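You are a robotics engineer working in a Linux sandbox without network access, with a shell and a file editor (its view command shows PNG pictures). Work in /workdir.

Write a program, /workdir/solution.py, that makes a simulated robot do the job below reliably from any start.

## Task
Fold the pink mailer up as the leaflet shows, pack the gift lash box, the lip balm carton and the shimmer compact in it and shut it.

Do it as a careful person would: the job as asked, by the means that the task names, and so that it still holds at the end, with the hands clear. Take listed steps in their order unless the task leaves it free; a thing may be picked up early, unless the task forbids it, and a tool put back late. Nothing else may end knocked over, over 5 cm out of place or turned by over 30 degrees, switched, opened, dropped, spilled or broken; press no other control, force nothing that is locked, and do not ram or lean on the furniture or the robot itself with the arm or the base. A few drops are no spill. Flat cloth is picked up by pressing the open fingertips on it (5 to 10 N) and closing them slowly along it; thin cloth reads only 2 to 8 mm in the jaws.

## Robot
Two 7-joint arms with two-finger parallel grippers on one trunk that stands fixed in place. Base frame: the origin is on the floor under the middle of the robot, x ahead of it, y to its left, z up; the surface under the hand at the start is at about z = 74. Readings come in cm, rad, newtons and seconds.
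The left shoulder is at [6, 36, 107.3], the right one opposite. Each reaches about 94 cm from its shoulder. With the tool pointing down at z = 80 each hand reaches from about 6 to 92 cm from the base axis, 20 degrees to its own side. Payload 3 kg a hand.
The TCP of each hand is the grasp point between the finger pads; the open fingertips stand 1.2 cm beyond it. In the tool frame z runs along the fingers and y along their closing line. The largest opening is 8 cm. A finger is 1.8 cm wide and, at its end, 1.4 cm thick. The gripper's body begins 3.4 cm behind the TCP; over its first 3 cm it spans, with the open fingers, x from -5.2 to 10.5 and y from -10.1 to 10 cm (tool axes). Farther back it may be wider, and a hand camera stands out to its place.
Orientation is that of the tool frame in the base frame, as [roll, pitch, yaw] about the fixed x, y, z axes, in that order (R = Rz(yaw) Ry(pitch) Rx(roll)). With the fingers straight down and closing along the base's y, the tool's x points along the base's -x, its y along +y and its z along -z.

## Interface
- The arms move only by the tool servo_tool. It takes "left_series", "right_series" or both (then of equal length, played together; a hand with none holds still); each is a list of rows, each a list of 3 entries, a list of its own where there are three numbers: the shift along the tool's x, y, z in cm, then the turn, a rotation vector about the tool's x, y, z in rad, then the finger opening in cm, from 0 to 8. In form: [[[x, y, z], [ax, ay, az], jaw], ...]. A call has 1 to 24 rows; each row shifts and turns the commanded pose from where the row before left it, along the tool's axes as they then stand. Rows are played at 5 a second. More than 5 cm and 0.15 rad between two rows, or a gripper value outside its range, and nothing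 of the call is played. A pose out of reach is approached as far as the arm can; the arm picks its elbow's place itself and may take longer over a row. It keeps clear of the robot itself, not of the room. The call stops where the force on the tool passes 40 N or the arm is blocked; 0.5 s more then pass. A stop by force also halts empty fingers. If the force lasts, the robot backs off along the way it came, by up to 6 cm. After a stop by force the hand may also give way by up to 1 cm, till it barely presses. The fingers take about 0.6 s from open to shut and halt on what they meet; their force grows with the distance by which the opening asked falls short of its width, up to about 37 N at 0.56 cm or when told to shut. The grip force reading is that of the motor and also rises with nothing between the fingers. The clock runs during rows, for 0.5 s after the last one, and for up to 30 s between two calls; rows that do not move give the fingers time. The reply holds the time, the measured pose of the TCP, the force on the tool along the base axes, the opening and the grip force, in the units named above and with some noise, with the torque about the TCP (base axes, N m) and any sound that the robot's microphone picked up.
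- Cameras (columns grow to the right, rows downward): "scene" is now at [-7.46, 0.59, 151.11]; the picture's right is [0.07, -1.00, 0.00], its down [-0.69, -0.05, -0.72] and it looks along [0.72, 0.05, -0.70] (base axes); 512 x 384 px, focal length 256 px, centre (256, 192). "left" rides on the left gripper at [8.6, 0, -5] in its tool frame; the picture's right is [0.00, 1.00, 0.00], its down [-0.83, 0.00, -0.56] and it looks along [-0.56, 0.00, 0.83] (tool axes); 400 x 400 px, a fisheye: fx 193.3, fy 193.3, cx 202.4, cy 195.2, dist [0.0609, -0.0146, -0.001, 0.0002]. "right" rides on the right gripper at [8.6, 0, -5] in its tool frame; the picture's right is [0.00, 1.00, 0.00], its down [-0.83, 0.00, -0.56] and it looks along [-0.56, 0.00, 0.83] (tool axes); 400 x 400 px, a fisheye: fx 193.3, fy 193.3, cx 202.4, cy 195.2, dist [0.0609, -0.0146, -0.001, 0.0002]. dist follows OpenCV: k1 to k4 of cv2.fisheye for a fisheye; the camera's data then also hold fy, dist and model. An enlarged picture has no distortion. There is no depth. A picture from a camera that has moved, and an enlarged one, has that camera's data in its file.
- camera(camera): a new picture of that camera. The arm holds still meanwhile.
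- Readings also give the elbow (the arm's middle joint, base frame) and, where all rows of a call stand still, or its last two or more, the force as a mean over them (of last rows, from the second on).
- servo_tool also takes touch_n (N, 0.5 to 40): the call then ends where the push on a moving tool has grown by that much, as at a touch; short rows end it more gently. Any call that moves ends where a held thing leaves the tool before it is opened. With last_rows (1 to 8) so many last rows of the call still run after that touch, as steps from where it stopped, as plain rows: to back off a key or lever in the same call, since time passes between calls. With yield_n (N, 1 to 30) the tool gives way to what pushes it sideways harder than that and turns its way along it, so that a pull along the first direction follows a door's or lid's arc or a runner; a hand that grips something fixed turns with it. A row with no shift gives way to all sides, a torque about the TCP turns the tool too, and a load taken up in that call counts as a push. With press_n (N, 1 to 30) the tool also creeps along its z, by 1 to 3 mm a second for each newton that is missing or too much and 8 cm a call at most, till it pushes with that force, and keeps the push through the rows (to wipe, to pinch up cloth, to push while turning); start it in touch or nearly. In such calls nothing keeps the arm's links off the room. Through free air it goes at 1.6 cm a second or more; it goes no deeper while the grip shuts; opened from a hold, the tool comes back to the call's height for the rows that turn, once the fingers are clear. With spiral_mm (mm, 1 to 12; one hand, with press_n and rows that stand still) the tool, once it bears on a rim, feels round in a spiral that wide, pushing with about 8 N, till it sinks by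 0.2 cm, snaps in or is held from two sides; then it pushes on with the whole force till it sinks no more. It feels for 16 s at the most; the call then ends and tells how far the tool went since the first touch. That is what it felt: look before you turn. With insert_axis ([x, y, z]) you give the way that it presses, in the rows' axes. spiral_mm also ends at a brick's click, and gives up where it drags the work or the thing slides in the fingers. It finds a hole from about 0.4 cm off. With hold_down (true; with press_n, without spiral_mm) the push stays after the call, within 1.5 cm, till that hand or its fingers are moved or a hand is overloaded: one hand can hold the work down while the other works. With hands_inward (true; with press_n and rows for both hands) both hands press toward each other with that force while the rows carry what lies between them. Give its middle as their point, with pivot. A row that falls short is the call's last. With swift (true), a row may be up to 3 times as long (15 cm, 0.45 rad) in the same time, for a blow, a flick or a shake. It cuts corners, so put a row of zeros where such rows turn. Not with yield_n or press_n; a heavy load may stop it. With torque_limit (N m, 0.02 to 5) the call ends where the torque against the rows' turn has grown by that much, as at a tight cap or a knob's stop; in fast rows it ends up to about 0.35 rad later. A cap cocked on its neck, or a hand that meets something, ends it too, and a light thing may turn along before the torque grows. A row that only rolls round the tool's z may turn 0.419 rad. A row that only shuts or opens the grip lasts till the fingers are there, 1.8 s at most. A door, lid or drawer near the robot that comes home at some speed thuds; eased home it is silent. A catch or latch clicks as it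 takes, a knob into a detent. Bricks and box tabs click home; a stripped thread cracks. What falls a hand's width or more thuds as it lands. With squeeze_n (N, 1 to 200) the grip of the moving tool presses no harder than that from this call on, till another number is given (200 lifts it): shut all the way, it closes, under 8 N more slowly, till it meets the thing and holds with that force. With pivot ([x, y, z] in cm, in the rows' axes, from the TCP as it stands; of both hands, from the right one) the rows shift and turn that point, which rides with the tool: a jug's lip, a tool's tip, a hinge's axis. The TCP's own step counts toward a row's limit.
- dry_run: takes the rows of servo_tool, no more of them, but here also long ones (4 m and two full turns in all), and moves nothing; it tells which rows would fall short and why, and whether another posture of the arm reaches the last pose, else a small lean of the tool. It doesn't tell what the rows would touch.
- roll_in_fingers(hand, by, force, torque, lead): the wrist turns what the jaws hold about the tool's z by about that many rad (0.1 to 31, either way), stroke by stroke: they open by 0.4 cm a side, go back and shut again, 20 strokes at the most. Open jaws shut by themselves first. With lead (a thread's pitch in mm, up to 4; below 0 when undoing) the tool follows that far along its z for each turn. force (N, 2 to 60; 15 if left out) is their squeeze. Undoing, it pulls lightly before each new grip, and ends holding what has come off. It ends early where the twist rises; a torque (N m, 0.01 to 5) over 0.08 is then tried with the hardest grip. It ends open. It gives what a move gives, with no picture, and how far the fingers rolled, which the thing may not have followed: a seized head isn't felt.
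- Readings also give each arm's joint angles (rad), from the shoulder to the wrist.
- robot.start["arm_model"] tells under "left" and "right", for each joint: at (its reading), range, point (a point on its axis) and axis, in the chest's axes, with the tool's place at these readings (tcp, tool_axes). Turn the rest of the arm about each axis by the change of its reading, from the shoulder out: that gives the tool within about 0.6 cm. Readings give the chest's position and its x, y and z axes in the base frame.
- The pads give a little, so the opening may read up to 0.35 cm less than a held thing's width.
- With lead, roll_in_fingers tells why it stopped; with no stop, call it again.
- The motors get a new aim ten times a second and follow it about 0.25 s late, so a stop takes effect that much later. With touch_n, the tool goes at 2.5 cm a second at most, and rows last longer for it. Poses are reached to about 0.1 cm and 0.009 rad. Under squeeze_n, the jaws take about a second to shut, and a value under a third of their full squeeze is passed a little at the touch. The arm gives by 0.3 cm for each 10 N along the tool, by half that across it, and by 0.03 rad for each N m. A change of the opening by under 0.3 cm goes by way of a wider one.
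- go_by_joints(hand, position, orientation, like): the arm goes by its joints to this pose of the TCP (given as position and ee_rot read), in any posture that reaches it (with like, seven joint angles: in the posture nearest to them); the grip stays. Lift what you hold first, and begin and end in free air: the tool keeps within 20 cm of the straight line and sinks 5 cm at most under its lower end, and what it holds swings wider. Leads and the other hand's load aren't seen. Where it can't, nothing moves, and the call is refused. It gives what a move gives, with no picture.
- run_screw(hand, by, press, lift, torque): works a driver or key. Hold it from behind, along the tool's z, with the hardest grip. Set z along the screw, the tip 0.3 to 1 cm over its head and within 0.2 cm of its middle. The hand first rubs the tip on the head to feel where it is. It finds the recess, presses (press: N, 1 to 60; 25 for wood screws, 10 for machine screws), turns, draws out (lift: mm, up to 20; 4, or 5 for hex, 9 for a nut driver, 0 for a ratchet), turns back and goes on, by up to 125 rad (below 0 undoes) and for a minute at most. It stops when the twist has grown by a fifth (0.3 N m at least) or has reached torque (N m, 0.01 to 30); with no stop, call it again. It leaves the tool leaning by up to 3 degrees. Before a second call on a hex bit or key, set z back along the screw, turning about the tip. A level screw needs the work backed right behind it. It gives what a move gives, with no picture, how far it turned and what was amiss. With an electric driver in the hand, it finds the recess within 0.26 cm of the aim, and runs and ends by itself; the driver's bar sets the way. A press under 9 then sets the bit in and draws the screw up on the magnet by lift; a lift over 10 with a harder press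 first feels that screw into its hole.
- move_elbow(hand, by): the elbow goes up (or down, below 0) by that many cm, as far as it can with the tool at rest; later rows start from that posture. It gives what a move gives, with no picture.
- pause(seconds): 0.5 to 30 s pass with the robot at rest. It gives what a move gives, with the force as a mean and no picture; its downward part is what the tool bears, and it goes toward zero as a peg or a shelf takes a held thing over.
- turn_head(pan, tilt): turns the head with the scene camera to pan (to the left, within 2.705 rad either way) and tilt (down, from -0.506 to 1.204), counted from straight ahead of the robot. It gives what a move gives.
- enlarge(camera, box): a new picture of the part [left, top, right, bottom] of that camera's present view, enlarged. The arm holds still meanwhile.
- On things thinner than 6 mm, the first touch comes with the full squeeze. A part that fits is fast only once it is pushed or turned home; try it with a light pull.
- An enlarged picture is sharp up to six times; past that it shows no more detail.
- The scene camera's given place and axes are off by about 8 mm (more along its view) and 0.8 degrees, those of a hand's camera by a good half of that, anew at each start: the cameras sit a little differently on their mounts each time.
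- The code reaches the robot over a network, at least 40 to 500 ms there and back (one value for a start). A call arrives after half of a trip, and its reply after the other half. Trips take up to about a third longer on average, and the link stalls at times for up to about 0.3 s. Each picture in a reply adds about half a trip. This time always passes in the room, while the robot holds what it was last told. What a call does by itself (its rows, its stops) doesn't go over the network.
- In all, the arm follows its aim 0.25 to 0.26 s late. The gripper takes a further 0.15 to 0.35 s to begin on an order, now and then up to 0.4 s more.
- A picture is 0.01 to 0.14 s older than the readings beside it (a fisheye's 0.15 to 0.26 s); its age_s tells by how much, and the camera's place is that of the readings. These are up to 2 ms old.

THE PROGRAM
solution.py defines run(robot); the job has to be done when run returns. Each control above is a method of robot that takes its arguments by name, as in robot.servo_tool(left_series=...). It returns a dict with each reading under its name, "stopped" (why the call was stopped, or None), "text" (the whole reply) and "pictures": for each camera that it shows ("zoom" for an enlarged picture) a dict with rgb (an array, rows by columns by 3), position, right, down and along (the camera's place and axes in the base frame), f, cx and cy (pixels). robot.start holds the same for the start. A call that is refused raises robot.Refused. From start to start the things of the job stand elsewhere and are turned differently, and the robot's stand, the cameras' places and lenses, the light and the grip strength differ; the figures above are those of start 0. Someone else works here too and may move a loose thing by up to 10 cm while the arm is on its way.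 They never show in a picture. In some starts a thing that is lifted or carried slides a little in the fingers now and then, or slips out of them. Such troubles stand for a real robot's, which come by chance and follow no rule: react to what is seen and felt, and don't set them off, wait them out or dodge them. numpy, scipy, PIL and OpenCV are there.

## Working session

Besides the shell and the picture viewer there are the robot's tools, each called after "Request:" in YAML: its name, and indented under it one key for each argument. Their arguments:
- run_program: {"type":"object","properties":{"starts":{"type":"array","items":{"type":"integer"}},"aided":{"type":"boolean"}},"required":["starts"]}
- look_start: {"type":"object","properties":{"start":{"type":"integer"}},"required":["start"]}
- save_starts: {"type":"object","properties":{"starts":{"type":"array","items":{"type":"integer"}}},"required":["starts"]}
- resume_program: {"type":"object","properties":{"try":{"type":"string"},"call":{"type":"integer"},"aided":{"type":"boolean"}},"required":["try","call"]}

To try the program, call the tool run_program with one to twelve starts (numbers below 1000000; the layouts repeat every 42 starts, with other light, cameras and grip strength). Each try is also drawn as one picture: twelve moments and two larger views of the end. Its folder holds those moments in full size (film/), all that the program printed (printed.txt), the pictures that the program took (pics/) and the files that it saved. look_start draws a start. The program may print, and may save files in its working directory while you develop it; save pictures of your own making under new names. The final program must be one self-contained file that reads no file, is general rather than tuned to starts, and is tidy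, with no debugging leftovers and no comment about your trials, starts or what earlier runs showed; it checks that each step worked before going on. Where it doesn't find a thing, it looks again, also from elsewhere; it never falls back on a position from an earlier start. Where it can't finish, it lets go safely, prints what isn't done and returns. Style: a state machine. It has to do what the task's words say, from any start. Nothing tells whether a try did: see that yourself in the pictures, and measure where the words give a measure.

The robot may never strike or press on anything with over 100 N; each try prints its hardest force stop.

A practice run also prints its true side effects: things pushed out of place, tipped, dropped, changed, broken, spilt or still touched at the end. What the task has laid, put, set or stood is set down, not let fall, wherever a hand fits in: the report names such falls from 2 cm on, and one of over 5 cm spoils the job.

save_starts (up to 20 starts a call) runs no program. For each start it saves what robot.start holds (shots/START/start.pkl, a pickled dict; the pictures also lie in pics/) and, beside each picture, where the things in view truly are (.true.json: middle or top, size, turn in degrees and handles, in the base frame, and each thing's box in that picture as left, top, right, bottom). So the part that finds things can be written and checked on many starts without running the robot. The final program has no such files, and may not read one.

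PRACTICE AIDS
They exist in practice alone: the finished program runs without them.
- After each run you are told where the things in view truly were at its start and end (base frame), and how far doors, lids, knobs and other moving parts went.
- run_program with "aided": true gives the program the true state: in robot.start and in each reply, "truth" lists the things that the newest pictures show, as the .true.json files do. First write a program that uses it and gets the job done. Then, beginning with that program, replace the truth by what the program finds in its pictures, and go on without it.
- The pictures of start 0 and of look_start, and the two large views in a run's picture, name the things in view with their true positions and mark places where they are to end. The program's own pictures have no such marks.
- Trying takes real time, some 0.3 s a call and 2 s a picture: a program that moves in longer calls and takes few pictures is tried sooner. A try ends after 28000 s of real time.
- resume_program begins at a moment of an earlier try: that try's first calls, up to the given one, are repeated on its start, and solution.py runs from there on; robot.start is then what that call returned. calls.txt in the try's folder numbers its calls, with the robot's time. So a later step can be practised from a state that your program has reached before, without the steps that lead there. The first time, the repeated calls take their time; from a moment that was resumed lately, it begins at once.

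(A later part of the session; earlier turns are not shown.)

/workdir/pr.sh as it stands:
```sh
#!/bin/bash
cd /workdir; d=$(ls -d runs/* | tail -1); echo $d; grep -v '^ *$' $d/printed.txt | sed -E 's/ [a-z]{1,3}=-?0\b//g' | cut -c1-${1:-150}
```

```bash
cd /workdir; ./pr.sh 190
```

```text
runs/037_start1
   off right [ 0.3  -0.11  0.21] [0.838, 0.487, 0.258, 1.852, -0.958, 0.763, 0.182]
#5 t=77.9 l e [ 0.02 -0.01 -0.  ] 0.2d F [-0.7, 1.1, -1.7] w 0.02 
#5 t=77.9 r e [-0.19 -0.04 -0.  ] 0.3d F [-0.7, -1.0, 2.8] w 0.24 
   [let go]#8 [47.2, 23.9, 75.9] -90.0 tilt 13 llw=3 fw=51 bw=2 L [-0.3  0.5 -0.1] R [ 0.6 -0.3  0.1] 
#11 t=90.8 r e [-0.01  0.13 -0.89] 0.2d F [1.9, 1.9, 12.9] w 7.97 
   [held]#12 [47.3, 23.7, 74.1] -91.0 tilt 0 llw=12 fw=51 bw=23 l=7 L [-1.2  0.1 -2. ] R [ 1.9  1.9 12.9] 
   [back off]#15 [47.3, 23.7, 74.1] -91.0 tilt 0 fw=51 bw=32 L [-0.6  0.4  0.5] R [ 0.5  0.4 15.5] 
#19 t=107.9 r e [0.01 0.03 0.02] 0.1d F [0.5, 0.7, 17.5] w 8.0 
   [held 2]#20 [47.2, 23.6, 74.2] -91.0 tilt 0 bw=32 L [-0.7 -0.6  0.3] R [ 0.5  0.7 17.5] 
   [140]#22 [46.9, 23.7, 74.2] -90.0 tilt 0 llw=5 l=6 L [1.7 0.1 0.1] R [ 1.  -0.2 18.2] 
   off right [-0.31 -0.25 -0.09] [0.401, 1.045, 0.698, 1.288, -0.691, 1.061, -1.948]
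   [above]#25 [47.1, 24.0, 74.1] -86.0 tilt 0 bw=133 l=5 L [-0.2 -1.5  1.4] R [-0.5 -0.4 -0.2] [ 0.4  1.   0.7  1.3 -0.7  1.1 -1.9]
   [146]#27 [46.8, 24.0, 74.1] -85.0 tilt 0 bw=138 rbe=-4 L [-0.6 -0.3 -0.2] R [ 1.  -1.3  7.8] 
   [pressed]#29 [46.6, 24.0, 74.1] -86.0 tilt 0 bw=146 rbe=-21 L [-0.3  0.2 -0.3] R [ 1.3 -3.3 14.2] 
   [pressed]#31 [46.6, 24.0, 74.1] -86.0 tilt 0 bw=148 rbe=-28 L [-1.1 -0.4  0.6] R [ 0.5 -2.5 12.3] 
   [rest]#35 [46.2, 24.0, 74.1] -80.0 tilt 0 lbe=-13 bw=88 L [-0.4  0.  -0.1] R [ 0.4 -0.2  1.1] 
   park left [-0.61 -0.13  0.24  2.69  0.06  0.58 -0.42] [ 1.02 -0.87 -1.47  2.6  -1.09  1.03  0.38] [ 1.01 -0.81 -1.47  2.61 -1.04  0.98  0.35] 4.2s [-0.03 -0.05 -0.03]
   park right [ 0.15  0.14  0.56  2.38 -0.13  0.64  0.81] [ 0.72  0.12  0.    2.38 -0.    0.64  0.72] [ 0.7   0.12  0.01  2.38 -0.01  0.65  0.72] 2.0s [ 0.04  0.   -0.04]
   snap#42 [46.2, 24.0, 74.1] -80.0 tilt 0 llw=2 lbe=-13
Frame(46.17,24.03,-79.67) call 42
   snap#48 [52.1, 22.0, 74.2] -90.0 tilt 0 fw=87 bw=82 rbe=-13
Frame(52.10,22.01,-90.00) call 48
   [front ear]#52 [52.1, 22.0, 74.2] -90.0 tilt 0 lfe=140 fw=87 lbe=-13 bw=82 L [ 0.1  1.2 -0.2] R [-0.2 -2.1  2.3] 
   [back ear 1]#56 [51.7, 21.9, 74.6] -89.0 tilt 2 lbe=40 low=-10 fw=89 lwt=8 lfe=79 L [11.1 22.4 10.9] R [ -6.9 -15.8  10.8] 
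   [between]#60 [52.1, 22.1, 74.4] -90.0 tilt 1 fw=88 lbe=18 low=-2 bw=87 L [-0.1 -0.2  0.1] R [-1.1  0.1  4.3] [ 1.8 -0.9 -2.3  2.2 -1.8  0.1  1. ]
   [back ear 2]#63 [52.2, 22.0, 74.2] -91.0 tilt 0 lbe=126 fw=87 lfe=79 bw=78 L [ 0.2  1.  -0.1] R [-0.4 -2.   3.6] [ 1.8 -1.  -2.2  2.3 -2.1  0.2  1.3]
   park left [ 1.24 -0.53 -1.58  2.51 -0.79  0.8   0.27] [-0.29 -0.01  0.    2.56 -0.    0.6  -0.29] [-0.19 -0.02 -0.1   2.56  0.    0.59 -0.3 ] 3.6s [-0.03  0.    0.  ]
   snap#73 [52.2, 22.0, 74.2] -90.0 tilt 0 lfe=79 fw=87 lbe=70 lwt=1 bw=78 liw=1 llw=1 l=-1
Frame(52.19,21.99,-89.73) call 73
   [front ear]#77 [52.2, 22.1, 74.2] -90.0 tilt 1 rfe=136 fw=87 rbe=-13 bw=78 L [-0.6  1.3  0.8] R [ 0.6 -1.2  0.4] 
   [back ear 1]#81 [52.1, 22.0, 74.2] -90.0 tilt 0 rbe=67 fw=87 rfe=77 L [-0.6 -0.1 -0.6] R [-0.5 -0.3  1.2] 
   [between]#85 [52.1, 22.0, 74.2] -90.0 tilt 1 fw=87 rbe=35 bw=86 L [0.5 0.2 0.7] R [ 0.2 -0.1  0.3] [ 0.8  0.7 -0.2  2.2  0.  -0.3  0.7]
   [back ear 2]#88 [52.2, 22.1, 74.2] -90.0 tilt 1 rbe=134 fw=87 rfe=77 bw=85 L [-0.3  1.2  0.7] R [-0.4 -1.   0.1] [ 0.9  0.8 -0.2  2.   0.1 -0.2  0.7]
   off right [ 0.3   0.18 -0.09] [0.796, 0.202, -0.175, 2.269, 0.056, 0.672, 0.581]
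   snap#91 [52.1, 22.0, 74.2] -90.0 tilt 1 lfe=79 fw=87 lbe=70 lwt=1 bw=81 liw=1 rfe=77 llw=1
Frame(52.10,21.99,-90.00) call 91
   off right [-0.24 -0.26 -0.03] [0.36, 0.579, 0.072, 2.265, 1.758, 0.831, 0.351]
   [under]#94 [51.2, 22.0, 77.2] -90.0 tilt 29 fw=59 rfe=77 rbe=76 bw=76 L [-0.1  0.3 -0.6] R [ 0.1 -0.5  1.2] 
   bear [-6.   5.3 17.1]
   [down]#97 [52.2, 22.1, 74.2] -90.0 tilt 0 riw=5 fw=88 rwt=6 row=10 rfe=77 rbe=76 bw=76 L [-6.   5.3 17.1] R [-0.1  0.  -0.8] 
   [flap up]#99 [52.3, 22.1, 74.2] -90.0 tilt 0 riw=13 rwt=43 fw=87 rfe=90 row=90 rbe=95 L [-1.  -0.6 10.2] R [ 0.6 -2.7  1.3] 
   snap#101 [52.3, 22.1, 74.1] -90.0 tilt 0 lfe=79 fw=87 riw=1 rwt=19 lbe=70 row=45 lwt=1 rfe=84 bw=76 rbe=76
101
   [start]#103 [52.3, 22.0, 74.1] -90.0 tilt 0 fw=87 rwt=19 row=43 rfe=84 bw=76 rbe=76 L [-1.5  1.  12.4] R [-0.6  0.3  0.1] 
   [up]#105 [52.3, 22.0, 74.1] -90.0 tilt 0 riw=3 rwt=26 fw=87 row=87 rfe=89 rbe=89 L [-1.5  0.  10.9] R [0.  0.3 0.3] 
   off right [0.02 0.03 0.42] [0.836, 0.642, -0.012, 1.915, 1.044, 0.389, -0.113]
   [level]#107 [52.3, 22.0, 74.1] -90.0 tilt 0 rwt=61 riw=13 row=90 rfe=90 fw=87 rbe=99 bw=76 L [0.1 0.3 9.9] R [-0.2  0.2  2.4] 
   [in]#109 [52.3, 22.0, 74.1] -90.0 tilt 0 rwt=58 riw=39 row=89 rfe=90 fw=87 rbe=96 bw=77 L [-0.9 -1.2  9.4] R [ 0.8 -0.3  5.2] 
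#110 t=317.9 r e [ 0.01 -0.07  0.47] 0.1d F [-0.3, -1.5, 3.2] w 3.21 stopped in row 9 (right hand): the held thing left the tool; the comma
llow a turn about the tool's z of: [1.92, -4.887]
chest position: [0.02, 0.02, 107.31]
chest axes: [[1.0, 0.0, -0.0001], [0.0, 1.0, -0.0001], [0.0001, 0.0001, 1.0]]
head pan, tilt: [-0.014, 0.831]
stopped in row 9 (right hand): the held thing left the tool; the commanded pose is now the measured one
ABORT
```

```bash
cd /workdir && ls && wc -l dev/*.py
```

```text
__pycache__
dev
mk.sh
mont.py
pics
pr.sh
runs
shots
show_layouts.py
solution.py
start0
   28 dev/e1.py
   33 dev/e10.py
    5 dev/e11.py
   17 dev/e12.py
   16 dev/e13.py
   30 dev/e2.py
   36 dev/e3.py
   32 dev/e4.py
    7 dev/e5.py
   20 dev/e6.py
   20 dev/e7.py
   24 dev/e8.py
   28 dev/e9.py
   54 dev/geo.py
   52 dev/kin.py
   23 dev/lay.py
  148 dev/lib.py
   36 dev/post.py
  224 dev/steps.py
  833 total
```

```bash
cd /workdir && cat dev/lib.py && cat mk.sh pr.sh
```

```text
import numpy as np
from scipy.spatial.transform import Rotation as Rot
np.set_printoptions(precision=2,suppress=True,linewidth=200)
def rz(a): return Rot.from_euler('z',a,degrees=True).as_matrix()
def ry(a): return Rot.from_euler('y',a,degrees=True).as_matrix()
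def rx(a): return Rot.from_euler('x',a,degrees=True).as_matrix()
DOWN=np.diag([-1.,1,-1])
def V(*a): return np.array(a,float)
def cos(a): return np.cos(np.radians(a))
def sin(a): return np.sin(np.radians(a))
HAND={1:'right',-1:'left'}
def split(h,p,R):
    """tilt vector and heading of a tool pose; the heading is wrapped so that the last joint stays in range"""
    z=-R[:,2]; ax=np.cross(V(0,0,1),z); n=np.linalg.norm(ax)
    t=ax/n*np.arctan2(n,z[2]) if n>1e-9 else ax
    T=Rot.from_rotvec(-t).as_matrix()@R@DOWN
    az=np.degrees(np.arctan2(p[1]-(36 if h=='left' else -36),p[0]-6))
    return t,(np.degrees(np.arctan2(T[1,0],T[0,0]))-az+180)%360-180+az
STRICT=True
class Abort(Exception): pass
class Bot:
    def __init__(s,robot):
        s.robot=robot; s.r=robot.start; s.T={}; s.n=0; s.last=[]
        s.upd(s.r)
        if 'left_position' not in s.r: s.call('pause',seconds=0.5)
        s.cmd={h:s.pose(h) for h in ('left','right')}
        s.jaw={h:(8 if s.r[h+'_width']>7.8 else 0 if s.r[h+'_width']<1.2 else s.r[h+'_width']) for h in ('left','right')}
    def upd(s,r):
        if 'left_position' in r: s.r=r
        t=r.get('truth')
        if t:
            if isinstance(t,dict): t=t.get('things',[])
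            for x in t: s.T[x['name']]=x
            s.last=t
        return r
    def call(s,name,**k):
        s.n+=1
        return s.upd(getattr(s.robot,name)(**k))
    def pose(s,h): return np.array(s.r[h+'_position']), Rot.from_euler('xyz',s.r[h+'_ee_rot']).as_matrix()
    def force(s,h): return np.array(s.r[h+'_contact_force'])
    def tip(s,h): p,R=s.pose(h); return p+1.2*R[:,2]
    def pic(s,c='scene',box=None):
        if box is None: return s.call('camera',camera=c)['pictures'][c]
        return s.call('enlarge',camera=c,box=[float(b) for b in box])['pictures']['zoom']
    def wait(s,t): return s.call('pause',seconds=t)
    def move(s,left=None,right=None,step=3.0,astep=0.11,quiet=False,**kw):
        """each: list of (p,R,jaw) waypoints, same count for both"""
        W={h:w for h,w in (('left',left),('right',right)) if w}
        n=len(next(iter(W.values())))
        seq={h:[] for h in W}; cur={h:s.cmd[h]+(s.jaw[h],) for h in W}
        for i in range(n):
            m=1; T={}
            for h in W:
                p,R,j=W[h][i]; T[h]=split(h,*cur[h][:2]),split(h,p,R); (t0,y0),(t1,y1)=T[h]
                turn=np.hypot(np.linalg.norm(t1-t0),np.radians(y1-y0))
                m=max(m,int(np.ceil(np.linalg.norm(p-cur[h][0])/step-1e-6)),int(np.ceil(turn/astep-1e-6)))
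            for h in W:
                p,R,j=W[h][i]; p0,R0,j0=cur[h]; (t0,y0),(t1,y1)=T[h]
                if j is None: j=j0
                for k in range(1,m+1): seq[h].append((p0+(p-p0)*k/m,Rot.from_rotvec(t0+(t1-t0)*k/m).as_matrix()@rz(y0+(y1-y0)*k/m)@DOWN,j))
                cur[h]=(p,R,j)
        N=len(next(iter(seq.values())))
        for a in range(0,N,24):
            args={}
            for h in W:
                p0,R0=s.cmd[h] if a==0 else seq[h][a-1][:2]; rows=[]
                for p,R,j in seq[h][a:a+24]:
                    rows.append([[float(x) for x in R0.T@(p-p0)],[float(x) for x in Rot.from_matrix(R0.T@R).as_rotvec()],float(j)]); p0,R0=p,R
                    s.jaw[h]=j
                args[h+'_series']=rows
            r=s.call('servo_tool',**args,**kw)
            if r['stopped']: break
        bad=False
        for h in W:
            p,R=s.pose(h); far=np.linalg.norm(p-cur[h][0])>0.9 or Rot.from_matrix(R.T@cur[h][1]).magnitude()>0.06
            bad=bad or (((far and 'press_n' not in kw and np.linalg.norm(s.force(h))<8) or r['stopped']) and 'touch_n' not in kw)
            e=np.linalg.norm(p-cur[h][0]); free=np.linalg.norm(s.force(h))<2.8
            if r['stopped'] or 'yield_n' in kw or (free and (e>0.35 or far)): s.cmd[h]=(p,R)
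            elif 'press_n' in kw: s.cmd[h]=(p-V(0,0,kw['press_n']/20),R)
            else: s.cmd[h]=cur[h][:2]
            if free and e>0.35: print('   off',h,p-cur[h][0],r[h+'_joint angles'])
        if not quiet or bad:
            for h in W:
                p,R=s.pose(h)
                print(f"#{s.n} t={r['time_s']} {h[0]} e",p-cur[h][0],f"{np.degrees(Rot.from_matrix(R.T@cur[h][1]).magnitude()):.1f}d F",r[h+'_contact_force'],'w',r[h+'_width'],(r['stopped'] or '')[:70])
        if bad and STRICT and (r['stopped'] or max(np.linalg.norm(s.pose(h)[0]-cur[h][0]) for h in W)>2): print(r['text'][-300:]); raise Abort()
        extra=[l for l in r['text'].split('\n') if not l.startswith(('left','right','time','chest','head','truth','stopped','stops so'))]
        if extra and (bad or any(w in r['text'] for w in('click','thud','heard','sound'))): print('   TEXT',' | '.join(extra)[:400])
        return r
    def go(s,h,*w,**k): return s.move(**{h:list(w)},**k)
    def shift(s,h,d,jaw=None,**k): p,R=s.cmd[h]; return s.go(h,(p+d,R,jaw),**k)
    def grip(s,h,jaw,**k): p,R=s.cmd[h]; return s.go(h,(p,R,jaw),**k)
PIV={'back wall':(0,6.4),'front wall':(0,-6.4),'left outer wall':(-10.33,0),'right outer wall':(10.33,0)}
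class Frame:
    def __init__(s,x,y,yaw,z=74): s.o=V(x,y,z); s.yaw=yaw; s.R=rz(yaw)
    def p(s,*a): return s.o+s.R@V(*a).ravel()
    def d(s,*a): return s.R@V(*a).ravel()
    def inv(s,p): return s.R.T@(np.array(p)-s.o)
    def sub(s,x,y,yaw): o=s.p(x,y,0); return Frame(o[0],o[1],s.yaw+yaw,o[2])
    def tool(s,cam,pitch=0,roll=0):
        """cam: direction of tool +x; pitch>0 raises the camera side (hand leans away from the camera side)"""
        return s.R@rz(cam+180)@DOWN@ry(pitch)@rx(roll)
    def __repr__(s): return f'Frame({s.o[0]:.2f},{s.o[1]:.2f},{s.yaw:.2f})'
def true_frame(b):
    m=b.T['pink mailer']; yaw=m['yaw']
    A=[(0,0)];B=[m['centre'][:2]]
    for x in b.last:
        n=x['name'][12:]
        if n in PIV: A.append(PIV[n]);B.append(x['pivot'][:2])
    A=np.array(A,float);B=np.array(B);a=A-A.mean(0);c=B-B.mean(0)
    if len(A)>2:
        y=np.degrees(np.arctan2((a[:,0]*c[:,1]-a[:,1]*c[:,0]).sum(),(a*c).sum())); yaw=yaw+np.clip((y-yaw+180)%360-180,-.5,.5)
    o=B.mean(0)-rz(yaw)[:2,:2]@A.mean(0)
    return Frame(o[0],o[1],yaw)
def at(p,R,jaw=0,off=(0,0,1.2)): return (p-R@V(*off),R,jaw)
def snap(b,F,w=26,c=(0,4,3),more=()):
    if not hasattr(b,'cam'): b.cam=b.pic('scene')
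    P=b.cam; A={}
    for cc,ww in [(c,w)]+list(more):
        q=F.p(*cc)-P['position']; z=q@P['along']
        u=P['cx']+P['f']*(q@P['right'])/z; v=P['cy']+P['f']*(q@P['down'])/z; ww=P['f']*ww/z
        r=b.pic('scene',[max(0,u-ww),max(0,v-ww*.75),min(512,u+ww),min(384,v+ww*.75)])
        for x in b.last:
            if 'now' in x: A[''.join(w[0] for w in x['name'].split()[2:])]=x['now']
    m=b.T['pink mailer']
    print(f'   snap#{b.n}',m['centre'],m['yaw'],'tilt',m['tilt'],' '.join(f'{k}={v:.0f}' for k,v in A.items())); return r
def touch(b,h,d,dist,n=3,step=0.06):
    r=b.shift(h,d*dist,step=step,touch_n=n)
    return r['stopped']
def hold(b,h,F,xy,R,n=20,z=0.28,up=8,jaw=8,side=V(0,0,0)):
    low=abs(R[2,0])*0.87
    b.go(h,at(F.p(*xy,up),R,jaw),at(F.p(*xy,z+low+0.6),R,jaw),quiet=True)
    b.go(h,at(F.p(*xy,z+low),R,jaw),step=0.2,quiet=True)
    p,R=b.cmd[h]
    kw=dict(press_n=n,hold_down=True,insert_axis=[float(x) for x in R.T@V(0,0,-1)])
    out=p-V(6,36 if h=='left' else -36,0); out[2]=0; out/=np.linalg.norm(out)
    d=(side-0.3*n*out)/22
    b.go(h,*[(p+d*min(1,i/5),R,jaw) for i in range(1,10)],**kw)
def tail():
    for i in range(40): print(' '*100)
def run(robot):
    try: run_(robot)
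    except Abort: print('ABORT')
    finally: tail()
def ang(b,h):
    b.pic(h); return ' '.join(f"{''.join(w[0] for w in x['name'].split()[2:])}={x['now']:.0f}" for x in b.last if 'now' in x and abs(x['now'])>0.6)
def rot(ax,a): return Rot.from_rotvec(np.array(ax)*np.radians(a)).as_matrix()
def now(b,h,name): b.pic(h); return [x['now'] for x in b.last if x['name'].endswith(name)]
#!/bin/bash
cd /workdir; cat dev/lib.py "$@" > solution.py; python3 -m py_compile solution.py
#!/bin/bash
cd /workdir; d=$(ls -d runs/* | tail -1); echo $d; grep -v '^ *$' $d/printed.txt | sed -E 's/ [a-z]{1,3}=-?0\b//g' | cut -c1-${1:-150}
```

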